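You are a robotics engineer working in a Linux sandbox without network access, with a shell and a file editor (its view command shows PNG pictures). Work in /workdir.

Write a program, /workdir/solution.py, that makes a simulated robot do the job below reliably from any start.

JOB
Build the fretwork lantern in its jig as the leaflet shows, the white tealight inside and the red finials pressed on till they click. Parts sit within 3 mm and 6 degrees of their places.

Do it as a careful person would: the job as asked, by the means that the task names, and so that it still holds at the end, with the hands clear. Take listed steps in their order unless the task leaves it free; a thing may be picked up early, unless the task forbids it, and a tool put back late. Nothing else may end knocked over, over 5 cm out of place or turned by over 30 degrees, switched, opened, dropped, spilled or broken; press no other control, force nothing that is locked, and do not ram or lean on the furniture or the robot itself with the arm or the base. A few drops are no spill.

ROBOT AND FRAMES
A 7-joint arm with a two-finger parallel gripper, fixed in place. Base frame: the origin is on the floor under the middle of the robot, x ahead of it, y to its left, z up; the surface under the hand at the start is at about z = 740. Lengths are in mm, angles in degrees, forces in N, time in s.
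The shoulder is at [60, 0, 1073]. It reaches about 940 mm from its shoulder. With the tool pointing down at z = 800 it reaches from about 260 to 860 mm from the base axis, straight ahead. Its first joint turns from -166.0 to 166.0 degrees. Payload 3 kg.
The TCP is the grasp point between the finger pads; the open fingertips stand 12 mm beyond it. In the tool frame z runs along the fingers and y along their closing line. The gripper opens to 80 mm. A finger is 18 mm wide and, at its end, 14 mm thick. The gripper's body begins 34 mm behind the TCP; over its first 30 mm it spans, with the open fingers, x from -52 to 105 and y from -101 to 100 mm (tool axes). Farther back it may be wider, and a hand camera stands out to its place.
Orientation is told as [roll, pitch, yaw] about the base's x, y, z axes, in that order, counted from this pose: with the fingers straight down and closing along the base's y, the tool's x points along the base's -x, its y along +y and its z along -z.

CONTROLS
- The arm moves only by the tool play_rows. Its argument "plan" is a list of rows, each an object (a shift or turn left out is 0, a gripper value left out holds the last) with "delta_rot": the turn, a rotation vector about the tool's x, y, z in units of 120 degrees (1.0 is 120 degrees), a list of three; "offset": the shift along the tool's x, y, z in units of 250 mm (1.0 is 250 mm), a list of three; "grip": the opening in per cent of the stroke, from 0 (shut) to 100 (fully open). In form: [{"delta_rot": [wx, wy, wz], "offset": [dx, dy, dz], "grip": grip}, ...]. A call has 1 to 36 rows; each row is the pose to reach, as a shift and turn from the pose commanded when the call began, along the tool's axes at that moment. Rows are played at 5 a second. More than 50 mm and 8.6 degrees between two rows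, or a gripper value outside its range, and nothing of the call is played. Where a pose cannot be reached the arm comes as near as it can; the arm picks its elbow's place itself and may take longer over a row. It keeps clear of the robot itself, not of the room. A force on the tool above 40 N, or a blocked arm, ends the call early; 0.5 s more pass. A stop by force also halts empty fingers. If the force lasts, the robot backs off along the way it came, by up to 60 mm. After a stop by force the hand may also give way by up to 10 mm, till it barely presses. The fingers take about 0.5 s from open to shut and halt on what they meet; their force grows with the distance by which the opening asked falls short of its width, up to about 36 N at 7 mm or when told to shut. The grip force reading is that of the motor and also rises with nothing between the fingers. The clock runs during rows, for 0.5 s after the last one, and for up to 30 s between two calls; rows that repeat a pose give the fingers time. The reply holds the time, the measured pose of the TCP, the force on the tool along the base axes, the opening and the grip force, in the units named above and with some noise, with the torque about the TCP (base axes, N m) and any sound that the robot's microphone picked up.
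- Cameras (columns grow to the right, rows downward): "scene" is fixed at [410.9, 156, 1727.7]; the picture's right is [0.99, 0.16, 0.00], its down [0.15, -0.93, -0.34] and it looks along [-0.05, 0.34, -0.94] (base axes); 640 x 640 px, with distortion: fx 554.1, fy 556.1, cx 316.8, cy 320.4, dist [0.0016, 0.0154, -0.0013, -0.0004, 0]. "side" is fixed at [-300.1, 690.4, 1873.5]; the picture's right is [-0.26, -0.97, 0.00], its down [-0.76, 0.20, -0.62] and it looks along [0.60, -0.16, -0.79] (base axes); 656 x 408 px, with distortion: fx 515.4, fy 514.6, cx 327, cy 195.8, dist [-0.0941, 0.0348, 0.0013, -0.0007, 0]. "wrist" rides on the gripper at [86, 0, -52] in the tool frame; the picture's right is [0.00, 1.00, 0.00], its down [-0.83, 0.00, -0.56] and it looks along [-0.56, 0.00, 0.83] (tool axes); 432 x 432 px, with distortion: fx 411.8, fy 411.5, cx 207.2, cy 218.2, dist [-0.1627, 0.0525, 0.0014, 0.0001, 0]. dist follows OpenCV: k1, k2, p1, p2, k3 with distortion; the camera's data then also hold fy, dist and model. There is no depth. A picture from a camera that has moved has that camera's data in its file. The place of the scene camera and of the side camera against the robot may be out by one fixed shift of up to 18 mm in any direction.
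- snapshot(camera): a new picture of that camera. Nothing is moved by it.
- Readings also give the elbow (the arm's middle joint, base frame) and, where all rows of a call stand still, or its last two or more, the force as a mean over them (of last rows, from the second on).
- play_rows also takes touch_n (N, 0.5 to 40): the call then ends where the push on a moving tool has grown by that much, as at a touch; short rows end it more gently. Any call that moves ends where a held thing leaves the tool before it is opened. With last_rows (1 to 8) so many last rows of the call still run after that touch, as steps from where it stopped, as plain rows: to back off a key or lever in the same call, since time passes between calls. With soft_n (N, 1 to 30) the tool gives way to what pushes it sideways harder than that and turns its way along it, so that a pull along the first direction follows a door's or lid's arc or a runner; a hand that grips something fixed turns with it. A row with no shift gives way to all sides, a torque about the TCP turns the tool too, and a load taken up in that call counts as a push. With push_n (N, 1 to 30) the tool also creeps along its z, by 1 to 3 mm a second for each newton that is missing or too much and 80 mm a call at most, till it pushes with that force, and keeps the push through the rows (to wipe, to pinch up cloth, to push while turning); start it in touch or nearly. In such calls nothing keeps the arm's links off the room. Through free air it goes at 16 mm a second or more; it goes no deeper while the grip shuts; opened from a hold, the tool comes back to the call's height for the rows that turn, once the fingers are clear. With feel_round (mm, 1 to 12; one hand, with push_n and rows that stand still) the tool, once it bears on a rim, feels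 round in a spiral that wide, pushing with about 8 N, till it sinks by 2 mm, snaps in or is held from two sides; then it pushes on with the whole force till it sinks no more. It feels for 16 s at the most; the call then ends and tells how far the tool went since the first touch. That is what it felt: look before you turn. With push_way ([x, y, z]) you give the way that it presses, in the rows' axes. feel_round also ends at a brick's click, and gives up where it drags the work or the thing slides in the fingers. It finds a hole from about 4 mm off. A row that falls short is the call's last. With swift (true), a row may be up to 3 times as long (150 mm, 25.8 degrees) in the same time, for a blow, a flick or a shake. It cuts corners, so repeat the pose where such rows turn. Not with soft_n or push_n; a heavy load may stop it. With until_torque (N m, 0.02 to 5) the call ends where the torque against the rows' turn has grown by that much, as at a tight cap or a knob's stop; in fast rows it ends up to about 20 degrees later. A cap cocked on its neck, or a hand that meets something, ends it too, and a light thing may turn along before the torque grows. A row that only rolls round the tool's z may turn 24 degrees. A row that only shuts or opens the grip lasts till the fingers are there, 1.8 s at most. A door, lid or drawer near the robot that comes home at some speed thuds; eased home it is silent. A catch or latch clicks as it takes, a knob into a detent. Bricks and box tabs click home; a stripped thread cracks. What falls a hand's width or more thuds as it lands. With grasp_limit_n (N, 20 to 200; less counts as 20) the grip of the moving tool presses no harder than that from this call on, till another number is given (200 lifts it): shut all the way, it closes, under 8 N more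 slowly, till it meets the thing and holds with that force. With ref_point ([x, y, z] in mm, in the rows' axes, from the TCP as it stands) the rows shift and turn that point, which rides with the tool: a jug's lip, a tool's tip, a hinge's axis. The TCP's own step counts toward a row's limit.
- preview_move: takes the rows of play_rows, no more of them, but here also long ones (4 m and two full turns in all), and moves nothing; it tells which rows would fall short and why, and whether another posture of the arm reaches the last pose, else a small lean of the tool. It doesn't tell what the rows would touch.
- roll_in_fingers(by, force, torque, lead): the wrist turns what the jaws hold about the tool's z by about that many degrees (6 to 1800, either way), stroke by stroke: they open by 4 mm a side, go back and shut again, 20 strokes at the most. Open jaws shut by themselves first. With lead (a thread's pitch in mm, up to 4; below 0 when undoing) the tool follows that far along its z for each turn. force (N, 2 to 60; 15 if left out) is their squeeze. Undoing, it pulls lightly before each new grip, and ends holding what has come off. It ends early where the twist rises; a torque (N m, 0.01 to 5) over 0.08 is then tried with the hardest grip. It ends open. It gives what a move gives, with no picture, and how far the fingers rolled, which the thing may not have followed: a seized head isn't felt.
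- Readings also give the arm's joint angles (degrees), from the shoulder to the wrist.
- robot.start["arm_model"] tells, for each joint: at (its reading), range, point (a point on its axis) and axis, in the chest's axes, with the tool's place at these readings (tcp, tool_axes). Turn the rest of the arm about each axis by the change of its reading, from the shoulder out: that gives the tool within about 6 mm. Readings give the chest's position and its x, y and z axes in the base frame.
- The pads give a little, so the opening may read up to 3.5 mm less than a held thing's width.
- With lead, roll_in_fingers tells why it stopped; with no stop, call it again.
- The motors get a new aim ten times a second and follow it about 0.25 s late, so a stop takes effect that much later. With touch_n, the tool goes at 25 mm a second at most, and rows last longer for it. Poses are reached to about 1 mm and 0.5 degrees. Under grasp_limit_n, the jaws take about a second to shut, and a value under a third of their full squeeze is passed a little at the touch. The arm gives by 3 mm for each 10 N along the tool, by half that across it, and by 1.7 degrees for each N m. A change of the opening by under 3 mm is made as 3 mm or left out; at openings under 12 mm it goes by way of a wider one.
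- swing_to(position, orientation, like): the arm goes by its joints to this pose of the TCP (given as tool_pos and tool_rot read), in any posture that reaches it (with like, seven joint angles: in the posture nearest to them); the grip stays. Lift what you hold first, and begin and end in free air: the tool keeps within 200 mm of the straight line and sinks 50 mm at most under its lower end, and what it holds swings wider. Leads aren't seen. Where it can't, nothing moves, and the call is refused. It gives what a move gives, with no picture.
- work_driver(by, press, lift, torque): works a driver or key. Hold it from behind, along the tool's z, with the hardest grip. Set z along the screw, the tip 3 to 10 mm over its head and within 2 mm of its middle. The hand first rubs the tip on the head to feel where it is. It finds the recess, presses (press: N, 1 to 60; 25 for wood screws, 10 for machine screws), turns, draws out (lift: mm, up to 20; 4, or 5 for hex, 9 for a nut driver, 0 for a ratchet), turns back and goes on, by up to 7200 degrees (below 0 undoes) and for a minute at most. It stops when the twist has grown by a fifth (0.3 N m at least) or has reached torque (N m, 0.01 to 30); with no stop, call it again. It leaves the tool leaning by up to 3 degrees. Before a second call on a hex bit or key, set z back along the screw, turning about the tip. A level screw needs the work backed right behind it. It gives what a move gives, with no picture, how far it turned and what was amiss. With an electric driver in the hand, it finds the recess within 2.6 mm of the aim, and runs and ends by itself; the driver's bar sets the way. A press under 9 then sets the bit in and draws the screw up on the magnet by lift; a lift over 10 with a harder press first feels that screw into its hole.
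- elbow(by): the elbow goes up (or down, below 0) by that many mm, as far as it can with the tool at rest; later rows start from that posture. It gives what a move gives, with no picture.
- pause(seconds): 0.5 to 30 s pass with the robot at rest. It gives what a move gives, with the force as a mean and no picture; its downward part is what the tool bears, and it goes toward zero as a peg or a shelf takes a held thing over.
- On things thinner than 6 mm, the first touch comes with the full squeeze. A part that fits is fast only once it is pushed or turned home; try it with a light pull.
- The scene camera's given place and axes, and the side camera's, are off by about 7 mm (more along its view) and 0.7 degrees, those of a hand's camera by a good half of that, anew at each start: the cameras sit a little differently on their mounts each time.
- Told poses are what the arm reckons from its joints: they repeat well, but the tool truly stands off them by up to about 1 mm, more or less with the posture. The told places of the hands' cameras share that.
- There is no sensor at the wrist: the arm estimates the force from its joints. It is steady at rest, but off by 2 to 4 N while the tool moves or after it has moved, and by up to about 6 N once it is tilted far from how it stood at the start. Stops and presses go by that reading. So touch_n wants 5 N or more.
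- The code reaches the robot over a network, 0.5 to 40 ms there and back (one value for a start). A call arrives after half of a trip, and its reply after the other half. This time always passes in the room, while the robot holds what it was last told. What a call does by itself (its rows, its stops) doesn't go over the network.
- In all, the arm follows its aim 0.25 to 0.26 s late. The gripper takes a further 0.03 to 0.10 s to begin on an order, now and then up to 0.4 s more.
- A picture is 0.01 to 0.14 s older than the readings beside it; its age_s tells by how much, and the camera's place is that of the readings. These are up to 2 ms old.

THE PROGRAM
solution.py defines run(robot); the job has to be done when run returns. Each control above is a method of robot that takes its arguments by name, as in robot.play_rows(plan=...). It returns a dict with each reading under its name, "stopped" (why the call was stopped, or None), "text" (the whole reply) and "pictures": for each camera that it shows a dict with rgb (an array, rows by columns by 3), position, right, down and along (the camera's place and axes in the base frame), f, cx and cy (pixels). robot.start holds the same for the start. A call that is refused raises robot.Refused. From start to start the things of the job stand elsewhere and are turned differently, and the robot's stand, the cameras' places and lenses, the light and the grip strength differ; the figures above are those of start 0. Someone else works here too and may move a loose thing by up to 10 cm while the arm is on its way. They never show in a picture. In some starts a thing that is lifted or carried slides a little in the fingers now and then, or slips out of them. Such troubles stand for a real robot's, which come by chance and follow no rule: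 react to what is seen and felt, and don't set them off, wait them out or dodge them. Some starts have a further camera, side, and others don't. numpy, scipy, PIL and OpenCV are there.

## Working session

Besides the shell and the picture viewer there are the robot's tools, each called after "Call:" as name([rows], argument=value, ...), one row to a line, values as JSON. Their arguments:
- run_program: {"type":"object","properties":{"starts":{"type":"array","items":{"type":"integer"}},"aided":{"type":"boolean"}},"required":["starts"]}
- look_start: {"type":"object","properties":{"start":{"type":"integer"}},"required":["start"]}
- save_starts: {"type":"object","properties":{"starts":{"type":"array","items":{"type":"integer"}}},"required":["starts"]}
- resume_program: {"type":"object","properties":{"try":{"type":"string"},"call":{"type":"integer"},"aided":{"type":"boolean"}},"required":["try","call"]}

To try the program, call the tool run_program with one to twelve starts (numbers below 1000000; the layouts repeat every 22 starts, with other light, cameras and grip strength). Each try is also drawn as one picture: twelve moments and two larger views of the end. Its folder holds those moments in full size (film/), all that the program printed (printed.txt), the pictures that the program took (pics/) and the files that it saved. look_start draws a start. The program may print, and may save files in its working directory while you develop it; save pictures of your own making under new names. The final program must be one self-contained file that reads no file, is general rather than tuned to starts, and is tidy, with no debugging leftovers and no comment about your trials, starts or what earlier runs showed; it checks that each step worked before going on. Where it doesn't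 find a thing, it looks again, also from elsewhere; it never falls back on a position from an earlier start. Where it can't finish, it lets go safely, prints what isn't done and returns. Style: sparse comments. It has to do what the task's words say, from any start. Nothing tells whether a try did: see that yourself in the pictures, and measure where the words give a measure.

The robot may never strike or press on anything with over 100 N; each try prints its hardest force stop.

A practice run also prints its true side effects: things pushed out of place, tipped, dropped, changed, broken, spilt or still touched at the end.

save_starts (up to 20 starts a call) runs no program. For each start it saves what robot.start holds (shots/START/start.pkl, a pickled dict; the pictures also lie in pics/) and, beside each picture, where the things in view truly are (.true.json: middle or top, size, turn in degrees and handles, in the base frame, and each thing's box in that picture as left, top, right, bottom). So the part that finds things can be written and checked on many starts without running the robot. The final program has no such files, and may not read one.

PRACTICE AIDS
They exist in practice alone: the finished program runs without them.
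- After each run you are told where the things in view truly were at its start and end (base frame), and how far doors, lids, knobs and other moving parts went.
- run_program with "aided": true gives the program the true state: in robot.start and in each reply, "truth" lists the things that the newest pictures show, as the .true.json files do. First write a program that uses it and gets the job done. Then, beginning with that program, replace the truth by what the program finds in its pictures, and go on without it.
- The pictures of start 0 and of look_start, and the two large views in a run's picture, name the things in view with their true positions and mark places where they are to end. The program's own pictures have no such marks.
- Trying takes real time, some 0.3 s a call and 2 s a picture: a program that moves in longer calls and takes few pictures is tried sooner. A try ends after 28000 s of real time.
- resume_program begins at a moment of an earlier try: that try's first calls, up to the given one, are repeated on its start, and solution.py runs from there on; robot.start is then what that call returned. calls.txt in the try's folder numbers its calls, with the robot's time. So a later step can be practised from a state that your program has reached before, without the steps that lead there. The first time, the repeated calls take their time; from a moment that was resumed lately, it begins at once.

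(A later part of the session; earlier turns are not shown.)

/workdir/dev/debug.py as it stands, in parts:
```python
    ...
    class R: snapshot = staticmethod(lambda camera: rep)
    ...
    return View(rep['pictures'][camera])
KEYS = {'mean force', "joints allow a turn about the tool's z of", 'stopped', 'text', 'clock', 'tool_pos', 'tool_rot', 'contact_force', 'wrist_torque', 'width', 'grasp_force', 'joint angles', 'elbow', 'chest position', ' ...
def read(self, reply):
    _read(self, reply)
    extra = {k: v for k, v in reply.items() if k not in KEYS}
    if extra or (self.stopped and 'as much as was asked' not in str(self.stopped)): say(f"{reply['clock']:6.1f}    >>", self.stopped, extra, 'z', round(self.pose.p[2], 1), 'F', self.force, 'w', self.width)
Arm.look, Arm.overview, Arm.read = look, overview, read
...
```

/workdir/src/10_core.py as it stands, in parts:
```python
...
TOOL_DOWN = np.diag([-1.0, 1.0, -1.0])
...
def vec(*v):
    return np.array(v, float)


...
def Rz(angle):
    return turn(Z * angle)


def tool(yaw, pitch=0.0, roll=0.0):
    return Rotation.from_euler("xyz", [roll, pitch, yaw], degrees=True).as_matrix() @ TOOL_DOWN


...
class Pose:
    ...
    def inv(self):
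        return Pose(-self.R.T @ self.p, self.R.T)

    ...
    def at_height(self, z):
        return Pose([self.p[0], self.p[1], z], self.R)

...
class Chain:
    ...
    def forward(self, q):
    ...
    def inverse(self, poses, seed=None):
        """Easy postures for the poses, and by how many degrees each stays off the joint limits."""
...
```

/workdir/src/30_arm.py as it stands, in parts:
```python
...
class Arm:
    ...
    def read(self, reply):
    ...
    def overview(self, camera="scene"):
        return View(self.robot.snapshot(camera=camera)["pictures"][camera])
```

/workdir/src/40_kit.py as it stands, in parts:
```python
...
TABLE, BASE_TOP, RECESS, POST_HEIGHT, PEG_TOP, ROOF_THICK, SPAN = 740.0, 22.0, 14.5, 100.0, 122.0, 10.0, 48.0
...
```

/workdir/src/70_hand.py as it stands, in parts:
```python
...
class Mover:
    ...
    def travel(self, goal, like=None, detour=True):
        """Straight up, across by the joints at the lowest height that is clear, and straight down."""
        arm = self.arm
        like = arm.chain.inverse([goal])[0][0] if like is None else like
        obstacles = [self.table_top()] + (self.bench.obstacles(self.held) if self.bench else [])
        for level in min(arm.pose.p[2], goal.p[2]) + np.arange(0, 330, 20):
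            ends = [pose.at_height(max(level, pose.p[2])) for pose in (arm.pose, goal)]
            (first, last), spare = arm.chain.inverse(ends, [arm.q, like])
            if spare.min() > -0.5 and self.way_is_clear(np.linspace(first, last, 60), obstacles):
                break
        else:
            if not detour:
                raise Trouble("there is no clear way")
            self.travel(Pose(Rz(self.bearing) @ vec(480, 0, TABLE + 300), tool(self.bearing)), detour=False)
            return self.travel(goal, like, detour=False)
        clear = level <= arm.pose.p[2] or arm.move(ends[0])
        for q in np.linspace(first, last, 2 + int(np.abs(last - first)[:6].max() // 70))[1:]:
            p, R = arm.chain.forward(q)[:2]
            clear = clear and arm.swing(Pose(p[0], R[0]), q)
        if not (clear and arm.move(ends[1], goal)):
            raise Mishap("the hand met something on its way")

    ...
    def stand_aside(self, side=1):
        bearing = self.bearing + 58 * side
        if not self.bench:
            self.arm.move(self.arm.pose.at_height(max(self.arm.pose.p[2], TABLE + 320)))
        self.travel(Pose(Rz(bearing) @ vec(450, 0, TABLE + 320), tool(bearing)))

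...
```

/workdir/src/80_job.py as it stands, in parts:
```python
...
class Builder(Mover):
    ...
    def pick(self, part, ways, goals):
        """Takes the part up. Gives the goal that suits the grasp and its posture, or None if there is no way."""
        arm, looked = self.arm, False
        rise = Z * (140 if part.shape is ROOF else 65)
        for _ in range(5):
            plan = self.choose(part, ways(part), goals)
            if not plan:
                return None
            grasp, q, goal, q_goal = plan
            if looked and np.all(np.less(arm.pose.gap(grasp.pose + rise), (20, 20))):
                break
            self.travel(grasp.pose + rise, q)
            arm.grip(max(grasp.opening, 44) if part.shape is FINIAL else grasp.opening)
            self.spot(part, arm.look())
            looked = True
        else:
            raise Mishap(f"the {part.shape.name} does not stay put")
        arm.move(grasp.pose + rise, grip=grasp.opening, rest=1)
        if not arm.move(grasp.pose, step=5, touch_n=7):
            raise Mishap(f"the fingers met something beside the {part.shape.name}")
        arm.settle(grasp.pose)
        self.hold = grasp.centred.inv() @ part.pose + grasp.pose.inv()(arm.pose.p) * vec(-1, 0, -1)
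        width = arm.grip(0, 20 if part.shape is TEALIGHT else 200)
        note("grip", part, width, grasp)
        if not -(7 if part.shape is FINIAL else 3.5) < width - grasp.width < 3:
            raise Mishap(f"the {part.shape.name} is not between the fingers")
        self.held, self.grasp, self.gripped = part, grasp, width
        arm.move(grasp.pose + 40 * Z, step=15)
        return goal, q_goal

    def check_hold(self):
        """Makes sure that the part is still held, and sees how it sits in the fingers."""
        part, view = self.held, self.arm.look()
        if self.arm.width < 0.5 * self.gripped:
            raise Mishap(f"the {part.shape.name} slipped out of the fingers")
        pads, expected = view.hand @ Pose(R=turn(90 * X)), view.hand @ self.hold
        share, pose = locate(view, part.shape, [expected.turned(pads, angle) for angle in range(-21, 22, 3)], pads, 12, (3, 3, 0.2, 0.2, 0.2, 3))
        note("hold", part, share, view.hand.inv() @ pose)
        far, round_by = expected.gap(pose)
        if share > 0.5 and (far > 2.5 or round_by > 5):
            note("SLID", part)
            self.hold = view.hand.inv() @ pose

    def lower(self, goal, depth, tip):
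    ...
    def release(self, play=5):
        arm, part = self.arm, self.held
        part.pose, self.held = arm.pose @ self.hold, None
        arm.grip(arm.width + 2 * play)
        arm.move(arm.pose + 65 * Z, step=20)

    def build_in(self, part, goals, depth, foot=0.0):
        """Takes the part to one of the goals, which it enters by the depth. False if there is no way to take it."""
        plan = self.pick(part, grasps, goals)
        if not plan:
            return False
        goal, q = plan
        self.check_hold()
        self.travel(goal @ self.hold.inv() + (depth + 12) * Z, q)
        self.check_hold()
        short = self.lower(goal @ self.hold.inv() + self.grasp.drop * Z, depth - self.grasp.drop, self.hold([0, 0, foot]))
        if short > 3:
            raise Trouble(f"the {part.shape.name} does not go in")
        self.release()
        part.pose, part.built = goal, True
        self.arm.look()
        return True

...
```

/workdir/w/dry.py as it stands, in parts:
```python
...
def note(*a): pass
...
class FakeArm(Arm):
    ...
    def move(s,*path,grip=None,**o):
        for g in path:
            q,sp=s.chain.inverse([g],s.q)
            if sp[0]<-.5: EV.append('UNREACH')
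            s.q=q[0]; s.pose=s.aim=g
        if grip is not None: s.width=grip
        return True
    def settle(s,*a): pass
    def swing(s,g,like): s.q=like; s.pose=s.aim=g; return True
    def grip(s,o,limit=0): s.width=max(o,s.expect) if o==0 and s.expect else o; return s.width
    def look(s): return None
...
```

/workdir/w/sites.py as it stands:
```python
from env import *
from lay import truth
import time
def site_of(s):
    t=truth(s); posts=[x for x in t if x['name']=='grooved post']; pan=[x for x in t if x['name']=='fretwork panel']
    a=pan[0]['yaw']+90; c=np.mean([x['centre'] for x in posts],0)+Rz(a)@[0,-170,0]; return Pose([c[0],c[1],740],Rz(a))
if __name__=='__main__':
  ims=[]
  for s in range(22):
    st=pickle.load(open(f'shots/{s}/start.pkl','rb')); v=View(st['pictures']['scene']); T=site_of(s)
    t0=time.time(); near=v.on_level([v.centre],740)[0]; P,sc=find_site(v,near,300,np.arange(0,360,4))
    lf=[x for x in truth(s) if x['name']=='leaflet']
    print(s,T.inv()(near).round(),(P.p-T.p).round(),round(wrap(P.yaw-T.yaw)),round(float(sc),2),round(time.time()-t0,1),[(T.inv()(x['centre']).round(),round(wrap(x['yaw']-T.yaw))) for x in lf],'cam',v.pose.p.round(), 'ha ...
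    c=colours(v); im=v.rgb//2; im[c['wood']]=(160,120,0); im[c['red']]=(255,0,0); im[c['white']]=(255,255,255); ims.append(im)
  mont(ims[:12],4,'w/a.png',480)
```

```bash
cd /workdir && for s in 14 6; do echo == $s; grep -vE "^\s+(File|~|\^)|grooves" runs/011_start$s/notes.txt | sed 's/array//g; s/  */ /g' | cut -c1-190 | head -60; done
```

```text
== 14
mount [ 1.32 -0.32 -5.06 -0.48 -0.11 0.05] je [ 0. 0.06 -0.03 0.04 -0.02 -0.01 -0.01] site [664.22 -10.17 739.15] -0.03 base [-0.05 -0.12 0. 0. 0. -0. ]
 70.1 #11 spot tealight 0.84 moved [ 0.26 0.93 -0. ] 0.0 site [ -10.69 -190.65 -0. ] ('true', ([ 0.57, -0.19, 0.35]))
 75.8 #11 grip tealight 37.1 F 17.5 [ 1. -0.1 -0.5] err [ 0.27 -0.56 -0.03 0.04 0.08 -0.1 ] rot [ 0. 0. -30.] q [-18. 42. -0. 108. 0. 31. 11.]
 76.9 #12 hold tealight 0.70 shift [-7.93 -0.09 7.11] [ 0.05 2. -0. ] w 37.1 ('true', ([-1.1, 0.8, 9.5]), 0)
 76.9 #12 SLID tealight z 797.5 F [ 1.7 0. -1.1] 
 81.0 #13 hold tealight 0.69 shift [ 0.29 -0.03 -0.23] [0.03 0.02 0. ] w 37.1 ('true', ([-1.2, 0.4, 9.3]), 2)
 83.2 #13 entry tealight [-0.29 -0.28 -0.28] z 789.5 F [0.3 1. 0.6] 
 84.7 #13 lowered tealight [-0.42 -0.18 -0.8 ] z 780.5 F [0.8 0.4 2. ] 
 96.7 #18 shut in finial [ 227. -124.08 9.8 ] z 929.9 F [-2.5 0.2 -0.5] 
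 104.6 #19 spot finial 0.00 moved [-15.11 -13.81 0. ] 121.0 site [ 214.93 -127.32 9.8 ] ('true', ([ 74.3 , -25.25, 1.05]))
 104.6 #19 MISHAP the finial is not where it was z 823.3 F [-0.3 2.9 -0.4] 
 104.6 #20 let go z 823.3 F [-0.3 2.9 -0.4] 
 124.7 #25 shut in finial [ 301.29 -150.57 9.8 ] z 929.0 F [-0.1 0. -2.4] 
 124.7 #25 shut in finial [ 147.67 -406.47 9.8 ] z 929.0 F [-0.1 0. -2.4] 
 135.1 #26 spot finial 0.72 moved [-0.51 3.86 -0. ] 8.6 site [ 157.16 -407.18 9.8 ] ('true', ([-0.6 , 0.39, 1.05]))
 142.6 #26 grip finial 18.5 F 26.3 [ 0.9 2. -0.3] err [ 0. 0.52 -0.15 -0.09 -0.11 -0. ] rot [ -7. -22. -6.] q [-29. 81. -1. 40. 5. 36. -24.]
 159.9 #27 spot post 0.81 moved [-0.1 0.25 -0. ] 0.5 site [ 84.28 170.11 22. ] ('true', ([0.41, 0.1 , 3.85]))
 165.3 #27 grip post 19.6 F 26.0 [0.8 0.2 0.5] err [-0.13 0.35 -0.59 0.25 0.33 0.11] rot [ -0. 0. 179.] q [ 11. 42. 2. 89. -2. 49. -166.]
 166.4 #28 hold post 0.74 shift [ 1.84 0.01 12.38] [ 0.09 -4.23 -0. ] w 19.6 ('true', ([ 0.6, -0.8, 41.6]), 0)
 166.4 #28 SLID post z 895.6 F [ 1.5 0.7 -0.6] 
 173.7 #29 hold post 0.51 shift [-0.18 -0. 9.06] [ 0.34 -2.27 0.04] w 19.6 ('true', ([-0.5, 0.1, 41.2]), 3)
 173.7 #29 SLID post z 897.1 F [-0.2 0.5 -0.2] 
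 177.3 #29 entry post [-0.33 0.03 -0.68] z 896.3 F [ 0.1 0.9 -0.4] 
 180.9 #29 lowered post [-1.41 0.56 -1.96] z 875.0 F [-0.5 0. 0.3] 
 183.1 #30 shut in finial [ 301.29 -150.57 9.8 ] z 939.4 F [-0.1 0.8 -1.1] 
 189.6 #31 spot post 0.77 moved [-0.52 -0.01 -0. ] 0.3 site [ 28. 169.86 22. ] ('true', ([0.7 , 0.32, 3.85]))
 195.7 #31 grip post 19.6 F 26.7 [0.1 0.9 0.4] err [-0.04 -0.35 -0.46 0.05 -0.03 -0.12] rot [ 0. -0. -0.] q [ 14. 34. 0. 104. -0. 42. 15.]
 196.8 #32 hold post 0.91 shift [ 0.73 -0. 3.21] [-0.55 -1.39 -0.01] w 19.6 ('true', ([-0.9, 0.9, 41.3]), 1)
 196.8 #32 SLID post z 895.3 F [ 1. 0.8 -0.6] 
 201.1 #33 hold post 0.56 shift [0.66 0.09 9.19] [ 0.09 -2.3 0.02] w 19.6 ('true', ([-0.7, 0. , 41.5]), 1)
 201.1 #33 SLID post z 887.5 F [ 0.9 1.1 -0.5] 
 203.5 #33 entry post [-0.2 -0.36 -0.11] z 887.5 F [ 1.1 0.1 -0.9] 
 207.1 >> stopped in row 3: the force on the tool changed by as much as was asked; the commanded pose now lies on the row's line, as far along as the tool got {'stopped in row 3': "the force
 207.1 #33 lowered post [ 0.27 -0.24 4.6 ] z 872.2 F [ 1. -0.5 2.8] STOP
Traceback (most recent call last):
<run_path>.Trouble: the post does not go in

== 6
mount [-3.86 -0.03 2.35 0.08 0.18 -0.17] je [ 0. 0.02 -0. -0.01 0. -0.01 -0.04] site [664.68 40.11 739.8 ] -0.01 base [-0.06 -0.07 0. 0. 0. 0.01]
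 75.7 #11 spot tealight 0.67 moved [0.08 2.57 0. ] 0.0 site [ 222.95 -330.13 0. ] ('true', ([ 0.43, 0.06, -0.3 ]))
 82.8 #11 grip tealight 36.9 F 22.2 [-2.1 0. 2. ] err [ 0.24 0.42 -0.05 -0.24 0.2 -0.11] rot [ 0. 38. 160.] q [ -21. 82. 2. 46. -7. 15. -175.]
 84.0 #12 hold tealight 0.57 shift [-11.49 -0.04 10.87] [ 0. -8.35 0. ] w 36.9 ('true', ([-8. , -0.2, 10.3]), 0)
 84.0 #12 SLID tealight z 801.0 F [-1.3 0.6 0.7] 
 94.2 #13 hold tealight 0.41 shift [-7.71 0.13 10.09] [-0.03 1.79 -0.04] w 36.9 ('true', ([-8.5, -0.1, 10.7]), 8)
 98.7 #13 entry tealight [-0.29 -0.5 -0.63] z 801.8 F [ 1.2 -1.4 1. ] 
 100.3 #13 lowered tealight [-0.19 -0.64 -2.23] z 791.7 F [ 0.8 -1. 1.4] 
 119.2 #19 spot post 0.87 moved [ 0.02 -0.03 0. ] 0.2 site [ 83.88 169.91 22. ] ('true', ([ 0.41, -0.01, 3.2 ]))
 124.7 #19 grip post 19.8 F 22.3 [-0.6 -0.7 1. ] err [-0.45 0.02 -0.2 -0.3 0.1 0.26] rot [ 0. 0. 180.] q [ 17. 45. 0. 84. -1. 51. -162.]
 125.8 #20 hold post 0.96 shift [ 1.08 -0.12 1.57] [ 0.16 -0.8 -0.02] w 19.8 ('true', ([ 1.2, 0.1, 41.5]), 0)
 133.4 #21 hold post 0.97 shift [ 0.97 -0.04 1.28] [ 0.14 -0.82 -0.01] w 19.8 ('true', ([ 1.1, -0.5, 41.3]), 0)
 135.3 #21 entry post [ 0.07 -0.26 -0.48] z 875.6 F [-1. 1.6 2.3] 
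 138.9 #21 lowered post [ 0.27 -0.17 -0.19] z 855.9 F [-1.3 0.8 5.6] 
 146.7 #23 spot post 0.90 moved [-0.12 -0.13 0. ] 0.1 site [ 28.01 169.72 22. ] ('true', ([0.28, 0.18, 3.2 ]))
 152.8 #23 grip post 19.8 F 21.9 [-0.9 0. 2.6] err [-0.12 0.06 0.19 -0. 0.1 -0.35] rot [0. 0. 0.] q [ 18. 36. 1. 100. -0. 44. 18.]
 153.9 #24 MISHAP the post slipped out of the fingers z 896.1 F [-0.6 -1.6 1.3] 
 153.9 #25 let go post z 896.1 F [-0.6 -1.6 1.3] 
 173.5 #30 spot post 0.85 moved [0. 0.08 0. ] 0.2 site [ 28.32 169.9 22. ] ('true', ([-0.03, -0. , 3.2 ]))
 180.4 #30 grip post 19.8 F 22.3 [-1.4 -1.4 2.4] err [-0.22 -0.02 -0.01 -0. -0. -0.15] rot [0. 0. 0.] q [ 18. 36. 0. 100. -0. 44. 18.]
 181.5 #31 hold post 0.95 shift [ 0.44 -0.08 0.62] [ 0.15 -0.57 -0.02] w 19.8 ('true', ([ 0.3, -0.2, 41.1]), 0)
 186.2 #32 hold post 0.63 shift [ 0.79 -0.09 10.87] [ 0.17 -1.65 -0. ] w 19.8 ('true', ([-0.4, -0.6, 41. ]), 0)
 186.2 #32 SLID post z 885.0 F [-0.9 -0.6 1. ] 
 189.6 #32 entry post [-0.1 -0.43 0.29] z 886.9 F [-1. -0.8 1.3] 
 193.2 #32 lowered post [ 0.51 -0.53 -2.02] z 864.6 F [-0.4 -1.1 1.1] 
 200.6 #34 spot post 0.81 moved [-0.18 -0.11 0. ] 0.0 site [-27.95 169.82 22. ] ('true', ([0.24, 0.06, 3.2 ]))
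 208.2 #34 grip post 19.8 F 21.7 [-1.1 -1.2 1. ] err [-0.35 0.31 -0.22 0.3 0.3 0.05] rot [-0. 0. 90.] q [ 19. 28. 1. 114. -2. 38. -69.]
 209.4 #35 hold post 0.97 shift [ 0.41 -0.04 -0.65] [-0.16 -0.3 -0.01] w 19.8 ('true', ([ 0.1, -0.3, 41.6]), 0)
 216.9 #36 hold post 0.69 shift [-0.84 0.01 7.69] [-0.07 2.08 0.01] w 19.8 ('true', ([ 0.4, -0.3, 41.3]), 0)
 216.9 #36 SLID post z 885.3 F [-0.5 -1.5 0.7] 
 219.4 #36 entry post [-0.24 -0.27 0.05] z 883.8 F [-1.1 -1.8 1.6] 
 222.0 >> stopped in row 2: the force on the tool changed by as much as was asked; the commanded pose now lies on the row's line, as far along as the tool got {'stopped in row 2': "the force
 222.0 #36 lowered post [0.62 0.57 8.74] z 872.5 F [-0.8 -0.7 2.3] STOP
Traceback (most recent call last):
<run_path>.Trouble: the post does not go in
```

```bash
cd /workdir; cut -c1-400 runs/011_start0/calls.txt; ls runs/011_start14 runs/011_start14/pics | head -30; grep -n "" runs/011_start14/calls.txt | sed -n '68,84p' | cut -c1-200; grep -E "SLID|MISHAP|>>|shut in|press" runs/011_start12/notes.txt runs/011_start4/notes.txt | cut -c1-170; grep -E "hold" runs/011_start12/notes.txt | sed 's/array//g; s/  */ /g' | cut -c1-150
```

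```text
1 1.0 s play_rows
runs/011_start14:
calls.txt
film
film.png
log.pkl
notes.txt
pics
printed.txt
solution.py

runs/011_start14/pics:
000_scene.json
000_scene.png
000_side.json
000_side.png
000_wrist.json
000_wrist.png
004_scene.json
004_scene.png
009_wrist.json
009_wrist.png
014_wrist.json
014_wrist.png
019_wrist.json
019_wrist.png
023_wrist.json
023_wrist.png
028_wrist.json
028_wrist.png
033_wrist.json
68:68 89.8 s play_rows
69:69 89.8 s snapshot
70:70 91.0 s swing_to
71:71 92.0 s play_rows
72:72 92.0 s snapshot
73:73 93.3 s swing_to
74:74 94.2 s play_rows
75:75 94.3 s snapshot
76:76 95.8 s swing_to
77:77 96.7 s play_rows
78:78 96.7 s snapshot
79:79 98.9 s play_rows
80:80 101.4 s swing_to
81:81 103.7 s play_rows
82:82 104.6 s play_rows
83:83 104.7 s snapshot
84:84 105.0 s snapshot
runs/011_start12/notes.txt:  75.3 #12 SLID tealight z 797.9 F [-2.4 -1.4  1.5] 
runs/011_start12/notes.txt:  79.2 #13 SLID tealight z 795.4 F [ 0.  -3.2  2.8] 
runs/011_start12/notes.txt:  93.6 #18 shut in finial [ 234.22 -265.5     9.8 ] z 931.6 F [-2.4  1.9  0.9] 
runs/011_start12/notes.txt: 140.9 #21 SLID post z 895.3 F [-1.3 -2.2 -0.1] 
runs/011_start12/notes.txt: 149.1 #22 SLID post z 890.5 F [ 0.  -1.7  0. ] 
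runs/011_start12/notes.txt: 172.7 #26 SLID post z 885.5 F [ 1.4 -1.9  0.8] 
runs/011_start12/notes.txt: 221.7 #33 SLID post z 896.0 F [-0.3 -2.3  0.5] 
runs/011_start12/notes.txt: 226.9 #34 SLID post z 891.4 F [ 0.4 -0.4  2.4] 
runs/011_start12/notes.txt: 248.1 #37 SLID panel z 878.1 F [-0.4 -2.  -1.2] 
runs/011_start12/notes.txt: 253.9 #38 SLID panel z 975.2 F [ 1.9 -1.3  3.4] 
runs/011_start12/notes.txt: 275.5 #41 SLID panel z 877.6 F [ 1.  -1.3  0.5] 
runs/011_start12/notes.txt: 282.2 #42 SLID panel z 974.7 F [-0.6 -1.8  0.8] 
runs/011_start12/notes.txt: 305.1 #45 SLID panel z 877.9 F [-0.4 -1.7 -0.2] 
runs/011_start12/notes.txt: 310.1 #46 SLID panel z 972.9 F [-0.7 -2.6  1.4] 
runs/011_start12/notes.txt: 333.0 #49 SLID panel z 877.4 F [-0.2 -2.1 -0.9] 
runs/011_start12/notes.txt: 338.7 #50 SLID panel z 976.3 F [ 0.1 -1.3  0.2] 
runs/011_start12/notes.txt: 406.5 #59 SLID finial z 796.1 F [-0.4 -2.5  0.2] 
runs/011_start12/notes.txt: 427.6    >> stopped in row 20: the force on the tool changed by as much as was asked; the commanded pose now lies on the row's line, as far al
runs/011_start12/notes.txt: 427.6 #61 press finial snap [ 0.85 -0.59  0.85] z 909.8 F [ 1.3 -3.   4. ] STOP
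runs/011_start12/notes.txt: 477.2 #66 SLID finial z 908.0 F [ 0.3 -0.1  1.3] 
runs/011_start12/notes.txt: 491.9    >> stopped in row 21: the force on the tool changed by as much as was asked; the commanded pose now lies on the row's line, as far al
runs/011_start12/notes.txt: 491.9 #67 press finial snap [ 1.49 -0.19  0.57] z 909.5 F [ 0.4 -3.1  3.4] STOP
runs/011_start12/notes.txt: 552.7    >> stopped in row 21: the force on the tool changed by as much as was asked; the commanded pose now lies on the row's line, as far al
runs/011_start12/notes.txt: 552.7 #73 press finial snap [1.55 0.79 0.67] z 909.6 F [ 0.6 -1.4  2. ] STOP
runs/011_start12/notes.txt: 584.4 #77 SLID finial z 796.2 F [ 0.8 -3.7 -1.5] 
runs/011_start12/notes.txt: 608.9    >> stopped in row 21: the force on the tool changed by as much as was asked; the commanded pose now lies on the row's line, as far al
runs/011_start12/notes.txt: 608.9 #79 press finial snap [0.71 1.27 0.64] z 909.6 F [ 0.2 -1.1  5.5] STOP
runs/011_start4/notes.txt:  83.1 #13 SLID tealight z 792.3 F [-0.8 -0.8 -0.5] 
runs/011_start4/notes.txt:  99.6 #18 shut in finial [103.69 118.54   9.8 ] z 930.2 F [-0.2  0.3  1.5] 
runs/011_start4/notes.txt: 130.8 #22 shut in finial [103.69 118.54   9.8 ] z 918.8 F [-0.2 -1.7 -1.1] 
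runs/011_start4/notes.txt: 142.8 #24 SLID post z 895.6 F [ 0.2 -1.2 -2.5] 
runs/011_start4/notes.txt: 155.7 #26 shut in finial [103.69 118.54   9.8 ] z 920.6 F [ 0.7 -1.3  0.3] 
runs/011_start4/notes.txt: 186.6 #30 shut in finial [103.69 118.54   9.8 ] z 921.1 F [ 1.5 -1.4 -0.8] 
runs/011_start4/notes.txt: 198.7 #32 SLID post z 896.2 F [ 1.6 -0.6  0.8] 
runs/011_start4/notes.txt: 224.5 #36 SLID panel z 877.7 F [ 1.8 -0.7 -1.7] 
runs/011_start4/notes.txt: 235.3 #37 SLID panel z 972.2 F [-0.6 -1.   0.3] 
runs/011_start4/notes.txt: 243.1    >> stopped in row 14: the force on the tool changed by as much as was asked; the commanded pose now lies on the row's line, as far alo
 75.3 #12 hold tealight 0.70 shift [-4.47 -0.02 3.17] [0.01 8.29 0. ] w 36.8 ('true', ([ 0.2, -0.4, 9.9]), 0)
 79.2 #13 hold tealight 0.65 shift [-2.9 -0.01 4.47] [ 0.01 -5.97 -0. ] w 36.8 ('true', ([-0.2, -0.6, 9.6]), 8)
 140.9 #21 hold post 0.90 shift [ 1.38 -0.01 6.17] [ 0.04 -1.8 -0.01] w 19.9 ('true', ([ 0.7, 0.4, 41.3]), 0)
 149.1 #22 hold post 0.71 shift [-1.08 -0.04 7.96] [-0.1 1.71 -0.01] w 19.9 ('true', ([ 0.9, -0.1, 41.6]), 2)
 168.5 #25 hold post 0.96 shift [ 0.25 -0.03 1.62] [ 0.01 -0.52 -0.01] w 19.9 ('true', ([ 0.6, -0.1, 41.1]), 0)
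 172.7 #26 hold post 0.90 shift [ 0.48 -0.02 3.31] [ 0.03 -1.05 0. ] w 19.9 ('true', ([ 0.6, 0.4, 41.5]), 0)
 194.3 #29 hold post 0.96 shift [ 0.03 -0.07 1.17] [ 0.04 -0.3 0. ] w 19.9 ('true', ([ 0.2, 0.1, 41.8]), 0)
 201.6 #30 hold post 0.93 shift [-0.66 -0.06 0.15] [ 0.03 0.36 -0.02] w 19.9 ('true', ([ 0.5, 0.2, 41.7]), 0)
 221.7 #33 hold post 0.87 shift [1.49 0. 6.25] [-0.01 -2.01 -0. ] w 19.6 ('true', ([ 0.1, -0.3, 42. ]), 0)
 226.9 #34 hold post 0.57 shift [-0.35 -0.05 7.94] [-0.08 0.63 -0. ] w 19.6 ('true', ([-0.2, -0.2, 42.4]), 2)
 248.1 #37 hold panel 0.85 shift [ 3.55 -0.02 7.07] [-0.02 -4.07 -0.13] w 3.5 ('true', ([-0.3, -0.4, 45.1]), 0)
 253.9 #38 hold panel 0.69 shift [2.32 0.08 4.85] [ 0.03 -2.39 -0.02] w 3.5 ('true', ([-1.4, 0.1, 44.2]), 4)
 275.5 #41 hold panel 0.78 shift [2.9 0.01 7.53] [ 0.02 -3.81 -0.1 ] w 3.8 ('true', ([-0. , -0.1, 43.6]), 0)
 282.2 #42 hold panel 0.55 shift [ 5.16 0.05 10.51] [ 0.01 -5.23 0.01] w 3.8 ('true', ([-0.1, -0. , 43.8]), 4)
 305.1 #45 hold panel 0.82 shift [ 1.78 -0.02 6.24] [-0.08 -2.62 -0.09] w 3.8 ('true', ([ 0.2, -0.4, 43.9]), 0)
 310.1 #46 hold panel 0.69 shift [2.18 0.01 7.81] [-0. -2.95 -0.01] w 3.8 ('true', ([ 0.1, 0.3, 43. ]), 3)
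 333.0 #49 hold panel 0.82 shift [ 3. -0.2 8.43] [ 0.58 -3.84 -0.12] w 3.5 ('true', ([-0.6, -0.6, 44.4]), 1)
 338.7 #50 hold panel 0.58 shift [ 6.52 -0.05 10.48] [ 0.13 -5.88 -0.03] w 3.5 ('true', ([-0.7, -0.8, 44.3]), 4)
 369.6 #54 hold roof 0.93 shift [ 0.01 -0.04 0.24] [ 0.01 0.04 -0.21] w 46.2 ('true', ([-0.2, -0.1, 9.5]), 0)
 375.7 #55 hold roof 0.83 shift [ 0.01 -0.11 0.08] [ 0.03 -0.16 -0.13] w 46.2 ('true', ([-0.1, 0.5, 9.2]), 0)
 406.5 #59 hold finial 0.74 shift [ 1.44 -0.07 0.46] [-0. -7.11 0.02] w 18.5 ('true', ([-3.4, -0.1, 5.2]), 90)
 413.1 #60 hold finial 0.70 shift [ 1.67 0.01 -1.73] [-0. 0.01 -0. ] w 18.5 ('true', ([-3.3, -0.2, 5.6]), 7)
 467.1 #65 hold finial 0.88 shift [-0.36 0.02 -0.34] [-0. 0.27 -0. ] w 18.5 ('true', ([-3.7, 0.7, 3.6]), 90)
 477.2 #66 hold finial 0.76 shift [-1.67 -0.01 -0.44] [-0.01 7.19 0.01] w 18.5 ('true', ([-4.1, -0.1, 3.3]), 0)
 531.0 #71 hold finial 0.91 shift [ 1.91 0.05 -1.66] [-0. -1.24 -0.01] w 18.5 ('true', ([-4.4, 0.2, 2.5]), 90)
 538.6 #72 hold finial 0.79 shift [-0.59 -0.06 -0.89] [-0. 3.72 0.01] w 18.5 ('true', ([-4.5, -0.1, 2.2]), 1)
 584.4 #77 hold finial 0.91 shift [-1.69 0.07 1.15] [ 0.01 -4.1 -0.02] w 18.5 ('true', ([-5.8, 0.3, 3. ]), 90)
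 593.3 #78 hold finial 0.91 shift [-0.51 -0.01 0.37] [ 0.01 -0.73 -0.01] w 18.5 ('true', ([-5.5, -0.7, 2.5]), 4)
```

View /workdir/runs/011_start14/film.png

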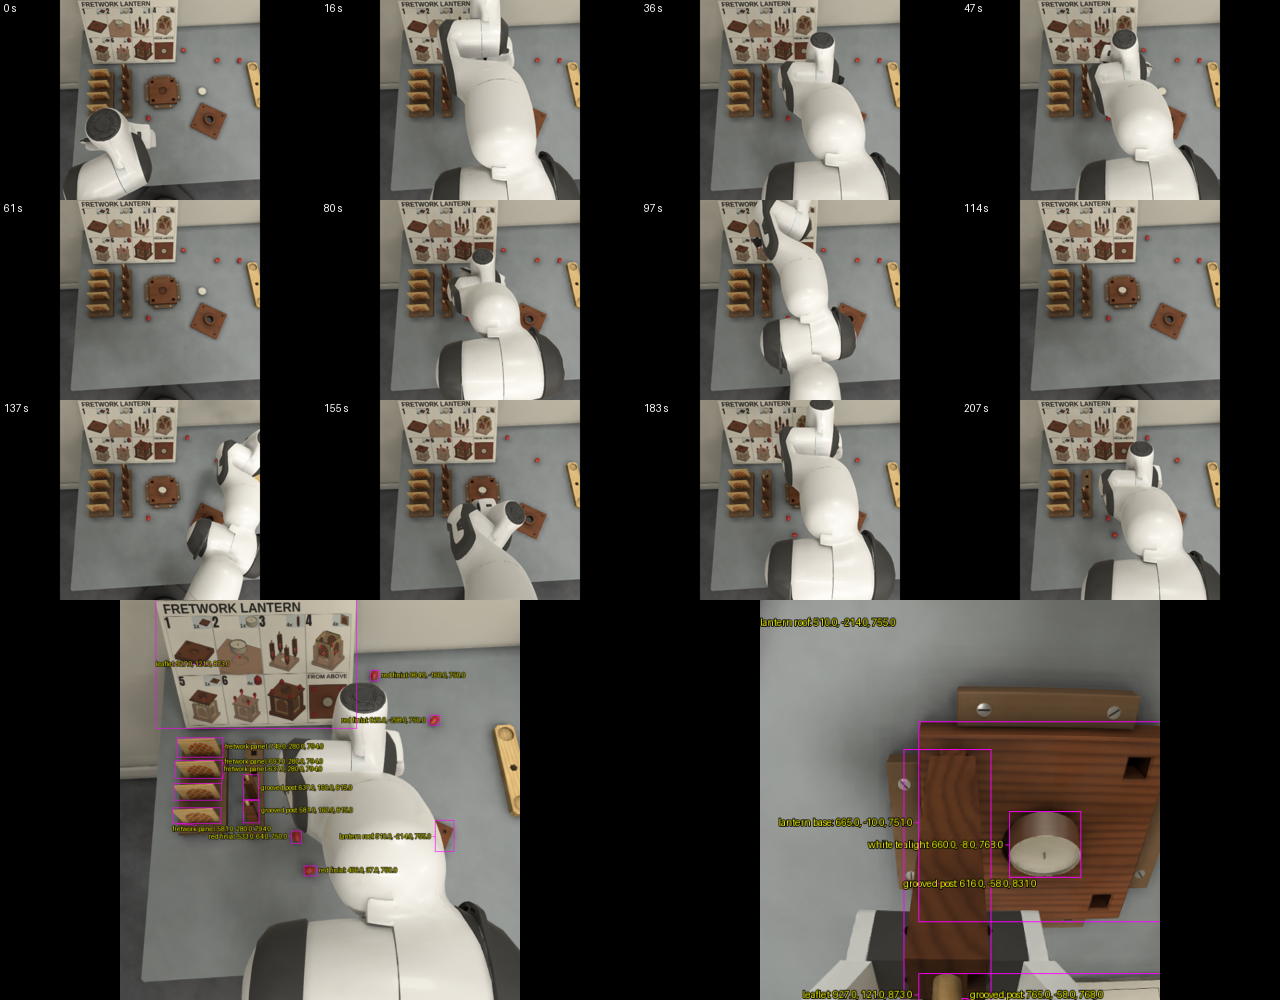

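```bash
cd /workdir && cat > solution.py <<'EOF'
def run(robot):
    s = robot.start
    print(s['tool_pos'], s['tool_rot'], s['contact_force'], s['joint angles'])
    for cam in ('scene', 'side', 'wrist'):
        r = robot.snapshot(camera=cam)
        print(cam, [t['centre'] for t in r['truth'] if 'finial' in t['name']])
EOF
```

```text
(no output)
```

Call:
resume_program(try="runs/011_start14", call=80, aided=true)

```text
start 14: the program ran to its end; ended at 102 s after 3 calls; force stops 0; side effects: none; picture: runs/012_start14/film.png
truly, at the start (base frame, mm): white tealight middle [654.0, -201.0, 748.0], turned 60.0 degrees; lantern roof middle [510.0, -214.0, 755.0], turned 60.0 degrees; grooved post middle [581.0, 160.0, 815.0], turned -90.0 degrees; fretwork panel middle [581.0, 280.0, 794.0], turned -90.0 degrees; grooved post middle [637.0, 160.0, 815.0], turned 0.0 degrees; fretwork panel middle [637.0, 280.0, 794.0], turned -90.0 degrees; grooved post middle [693.0, 160.0, 815.0], turned 0.0 degrees; fretwork panel middle [693.0, 280.0, 794.0], turned -90.0 degrees; grooved post middle [749.0, 160.0, 815.0], turned -90.0 degrees; fretwork panel middle [749.0, 280.0, 794.0], turned -90.0 degrees; red finial middle [810.0, -414.0, 750.0], turned 155.0 degrees; red finial middle [890.0, -135.0, 750.0], turned -96.0 degrees; red finial middle [533.0, 64.0, 750.0], turned -172.0 degrees; red finial middle [820.0, -298.0, 750.0], turned 112.0 degrees; lantern base middle [665.0, -10.0, 751.0], turned -90.0 degrees
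truly, at the end (base frame, mm): white tealight middle [660.0, -8.0, 768.0], turned 63.0 degrees; lantern roof middle [510.0, -214.0, 755.0], turned 60.0 degrees; grooved post middle [581.0, 160.0, 815.0], turned -90.0 degrees; fretwork panel middle [581.0, 280.0, 794.0], turned -90.0 degrees; grooved post middle [637.0, 160.0, 815.0], turned 0.0 degrees; fretwork panel middle [637.0, 280.0, 794.0], turned -90.0 degrees; grooved post middle [693.0, 160.0, 815.0], turned 0.0 degrees; fretwork panel middle [693.0, 280.0, 794.0], turned -90.0 degrees; grooved post middle [749.0, 160.0, 815.0], turned -90.0 degrees; fretwork panel middle [749.0, 280.0, 794.0], turned -90.0 degrees; red finial middle [810.0, -414.0, 750.0], turned 155.0 degrees; red finial middle [890.0, -135.0, 750.0], turned -96.0 degrees; red finial middle [533.0, 64.0, 750.0], turned -172.0 degrees; red finial middle [820.0, -298.0, 750.0], turned 112.0 degrees; leaflet middle [927.0, 121.0, 873.0], turned -92.0 degrees; lantern base middle [665.0, -10.0, 751.0], turned -90.0 degrees
[891.1, -133.2, 982.4] [-7.2, 44.1, -146.3] [0.6, 1.1, -1.9] [-17.1, 52.0, 4.2, 61.8, 46.2, 50.6, 102.8]
scene [[810.0, -414.0, 750.0], [890.0, -135.0, 750.0], [533.0, 64.0, 750.0], [820.0, -298.0, 750.0]]
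side [[810.0, -414.0, 750.0], [890.0, -135.0, 750.0], [533.0, 64.0, 750.0], [820.0, -298.0, 750.0]]
wrist [[810.0, -414.0, 750.0], [890.0, -135.0, 750.0], [533.0, 64.0, 750.0], [820.0, -298.0, 750.0]]
```

```bash
cd /workdir && cat > dev/e6.py <<'EOF'
def _run(robot):
    b = Builder(robot); arm = b.arm
    arm.move(arm.pose.at_height(max(arm.pose.p[2], TABLE + 320)))
    home, q0 = arm.pose, arm.q
    print(b.bearing, arm.q)
    for a, r, z in ((58, 450, 320), (58, 400, 320), (58, 350, 320), (50, 450, 320), (40, 450, 320), (58, 450, 420), (58, 550, 320), (75, 450, 320), (-58, 450, 320)):
        be = b.bearing + a; g = Pose(Rz(be) @ vec(r, 0, TABLE + z), tool(be)); q = arm.chain.inverse([g])[0][0]
        try:
            arm.swing(g, q); print(a, r, z, 'ok', g.p.round(), q.round(), arm.q.round()); arm.overview('scene'); arm.swing(home, q0)
        except robot.Refused as e: print(a, r, z, g.p.round(), q.round(), e)
EOF
./mk dev/e6.py
```

```text
1210 solution.py
```

Call:
run_program(starts=[0], aided=true)

```text
start 0: the program ran to its end; ended at 24 s after 18 calls; force stops 0; side effects: none; picture: runs/013_start0/film.png
truly, at the start (base frame, mm): white tealight middle [694.0, 299.0, 748.0], turned 72.0 degrees; lantern roof middle [386.0, 349.0, 755.0], turned -155.0 degrees; grooved post middle [298.0, 595.0, 815.0], turned -45.0 degrees; fretwork panel middle [213.0, 680.0, 794.0], turned -45.0 degrees; grooved post middle [337.0, 634.0, 815.0], turned 45.0 degrees; fretwork panel middle [252.0, 719.0, 794.0], turned -45.0 degrees; grooved post middle [377.0, 674.0, 815.0], turned 45.0 degrees; fretwork panel middle [292.0, 759.0, 794.0], turned -45.0 degrees; grooved post middle [416.0, 713.0, 815.0], turned -45.0 degrees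; fretwork panel middle [332.0, 798.0, 794.0], turned -45.0 degrees; red finial middle [506.0, 663.0, 750.0], turned -91.0 degrees; red finial middle [727.0, 419.0, 750.0], turned -39.0 degrees; red finial middle [694.0, 491.0, 750.0], turned 142.0 degrees; red finial middle [746.0, 456.0, 750.0], turned 116.0 degrees
truly, at the end (base frame, mm): white tealight middle [694.0, 299.0, 748.0], turned 72.0 degrees; lantern roof middle [386.0, 349.0, 755.0], turned -155.0 degrees; grooved post middle [298.0, 595.0, 815.0], turned -45.0 degrees; fretwork panel middle [213.0, 680.0, 794.0], turned -45.0 degrees; grooved post middle [337.0, 634.0, 815.0], turned 45.0 degrees; fretwork panel middle [252.0, 719.0, 794.0], turned -45.0 degrees; grooved post middle [377.0, 674.0, 815.0], turned 45.0 degrees; fretwork panel middle [292.0, 759.0, 794.0], turned -45.0 degrees; grooved post middle [416.0, 713.0, 815.0], turned -45.0 degrees; fretwork panel middle [332.0, 798.0, 794.0], turned -45.0 degrees; red finial middle [506.0, 663.0, 750.0], turned -91.0 degrees; red finial middle [727.0, 419.0, 750.0], turned -39.0 degrees; red finial middle [694.0, 491.0, 750.0], turned 142.0 degrees; red finial middle [746.0, 456.0, 750.0], turned 116.0 degrees
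55.26717929091191 [ 66.1  -8.8  31.4 128.7   5.3  58.9  94.5]
58 450 320 [-178.  413. 1060.] [120. -11.   0. 133.  -0.  58.   7.] it found no way there; nothing moved
58 400 320 [-158.  367. 1060.] [121. -20.   0. 142.  -0.  58.   7.] it found no way there; nothing moved
58 350 320 [-138.  322. 1060.] [122. -29.  -0. 150.  -0.  60.   8.] it found no way there; nothing moved
50 450 320 ok [-118.  434. 1060.] [112. -13.   0. 134.  -0.  58.   7.] [111. -13.   1. 134.   0.  58.   7.]
40 450 320 ok [ -41.  448. 1060.] [103. -14.   0. 136.  -0.  58.   7.] [ 98. -14.   4. 136.   1.  58.   7.]
58 450 420 [-178.  413. 1160.] [120. -15.   0. 122.  -0.  73.   7.] it found no way there; nothing moved
58 550 320 ok [-217.  505. 1060.] [119.   5.  -0. 113.  -0.  61.   5.] [113.   6.   6. 113.  -1.  62.   6.]
75 450 320 [-291.  343. 1060.] [136.  -9.   0. 131.  -0.  58.   5.] it found no way there; nothing moved
-58 450 320 ok [ 449.  -21. 1060.] [ -3. -27.   0. 148.  -0.  59.  -0.] [ -3. -27.  -0. 148.  -0.  60.  -1.]
clock 24.0 real 13
```

View /workdir/start0/pics/000_side.png

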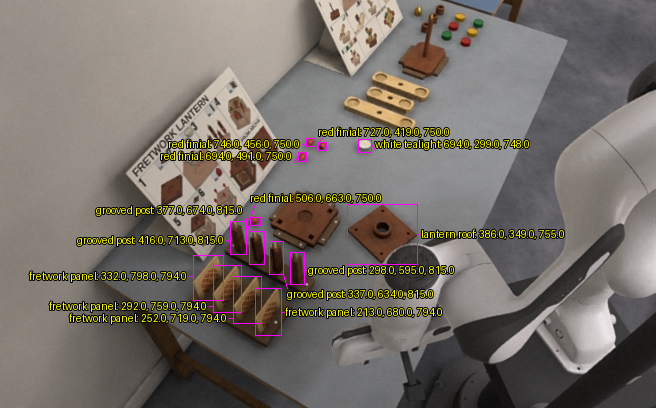

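```bash
cd /workdir && python3 - <<'EOF'
p='src/70_hand.py'; s=open(p).read()
s=s.replace("bearing = self.bearing + 58 * side","bearing = self.bearing + 52 * side").replace("Rz(bearing) @ vec(450, 0, TABLE + 320)","Rz(bearing) @ vec(530, 0, TABLE + 320)")
s=s.replace('''            p, R = arm.chain.forward(q)[:2]
            clear = clear and arm.swing(Pose(p[0], R[0]), q)
''','''            clear = clear and arm.swing(q)
''')
open(p,'w').write(s)
p='src/30_arm.py'; s=open(p).read()
a=s.index("    def swing("); b=s.index("    def grip(")
s=s[:a]+'''    def swing(self, posture):
        path = [Pose(p, R) for p, R in zip(*self.chain.forward(np.linspace(self.q, posture, 12))[:2])]
        angles = Rotation.from_matrix(path[-1].R @ TOOL_DOWN).as_euler("xyz", degrees=True)
        try:
            self.read(self.robot.swing_to(position=path[-1].p.tolist(), orientation=angles.tolist(), like=posture.tolist()))
        except self.robot.Refused:
            note("REFUSED", None, self.q, posture)
            return self.move(*path, touch_n=15)
        self.aim = self.pose
        return not self.stopped

'''+s[b:]
open(p,'w').write(s)
p='src/80_job.py'; s=open(p).read()
s=s.replace('''            note("SLID", part)
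            self.hold = view.hand.inv() @ pose
''','''            pass
''')
s=s.replace('''        arm.move(grasp.pose + 40 * Z, step=15)
''','''        self.gripped_view = arm.look()
        note("hold", part, 1, self.hold)
        arm.move(grasp.pose + 40 * Z, step=15)
''')
s=s.replace('''        self.release()
        part.pose, part.built = goal, True
''','''        self.arm.look()
        note("hold", part, 1, self.hold)
        self.release()
        part.pose, part.built = goal, True
''')
open(p,'w').write(s)
p='dev/debug.py'; s=open(p).read()
s=s.replace("{'mean force',","{'heard', 'mean force',").replace("if k not in KEYS}","if k not in KEYS and not k.startswith('stopped in')}")
s=s.replace("if extra or (","if extra or reply.get('heard') or (").replace("self.stopped, extra,","str(self.stopped)[:90], extra, reply.get('heard'),")
open(p,'w').write(s)
p='w/dry.py'; s=open(p).read()
s=s.replace("def swing(s,g,like): s.q=like; s.pose=s.aim=g; return True","def swing(s,like): s.q=like; p,R=s.chain.forward(like)[:2]; s.pose=s.aim=Pose(p[0],R[0]); return True")
open(p,'w').write(s)
EOF
./mk
```

```text
1207 solution.py
```

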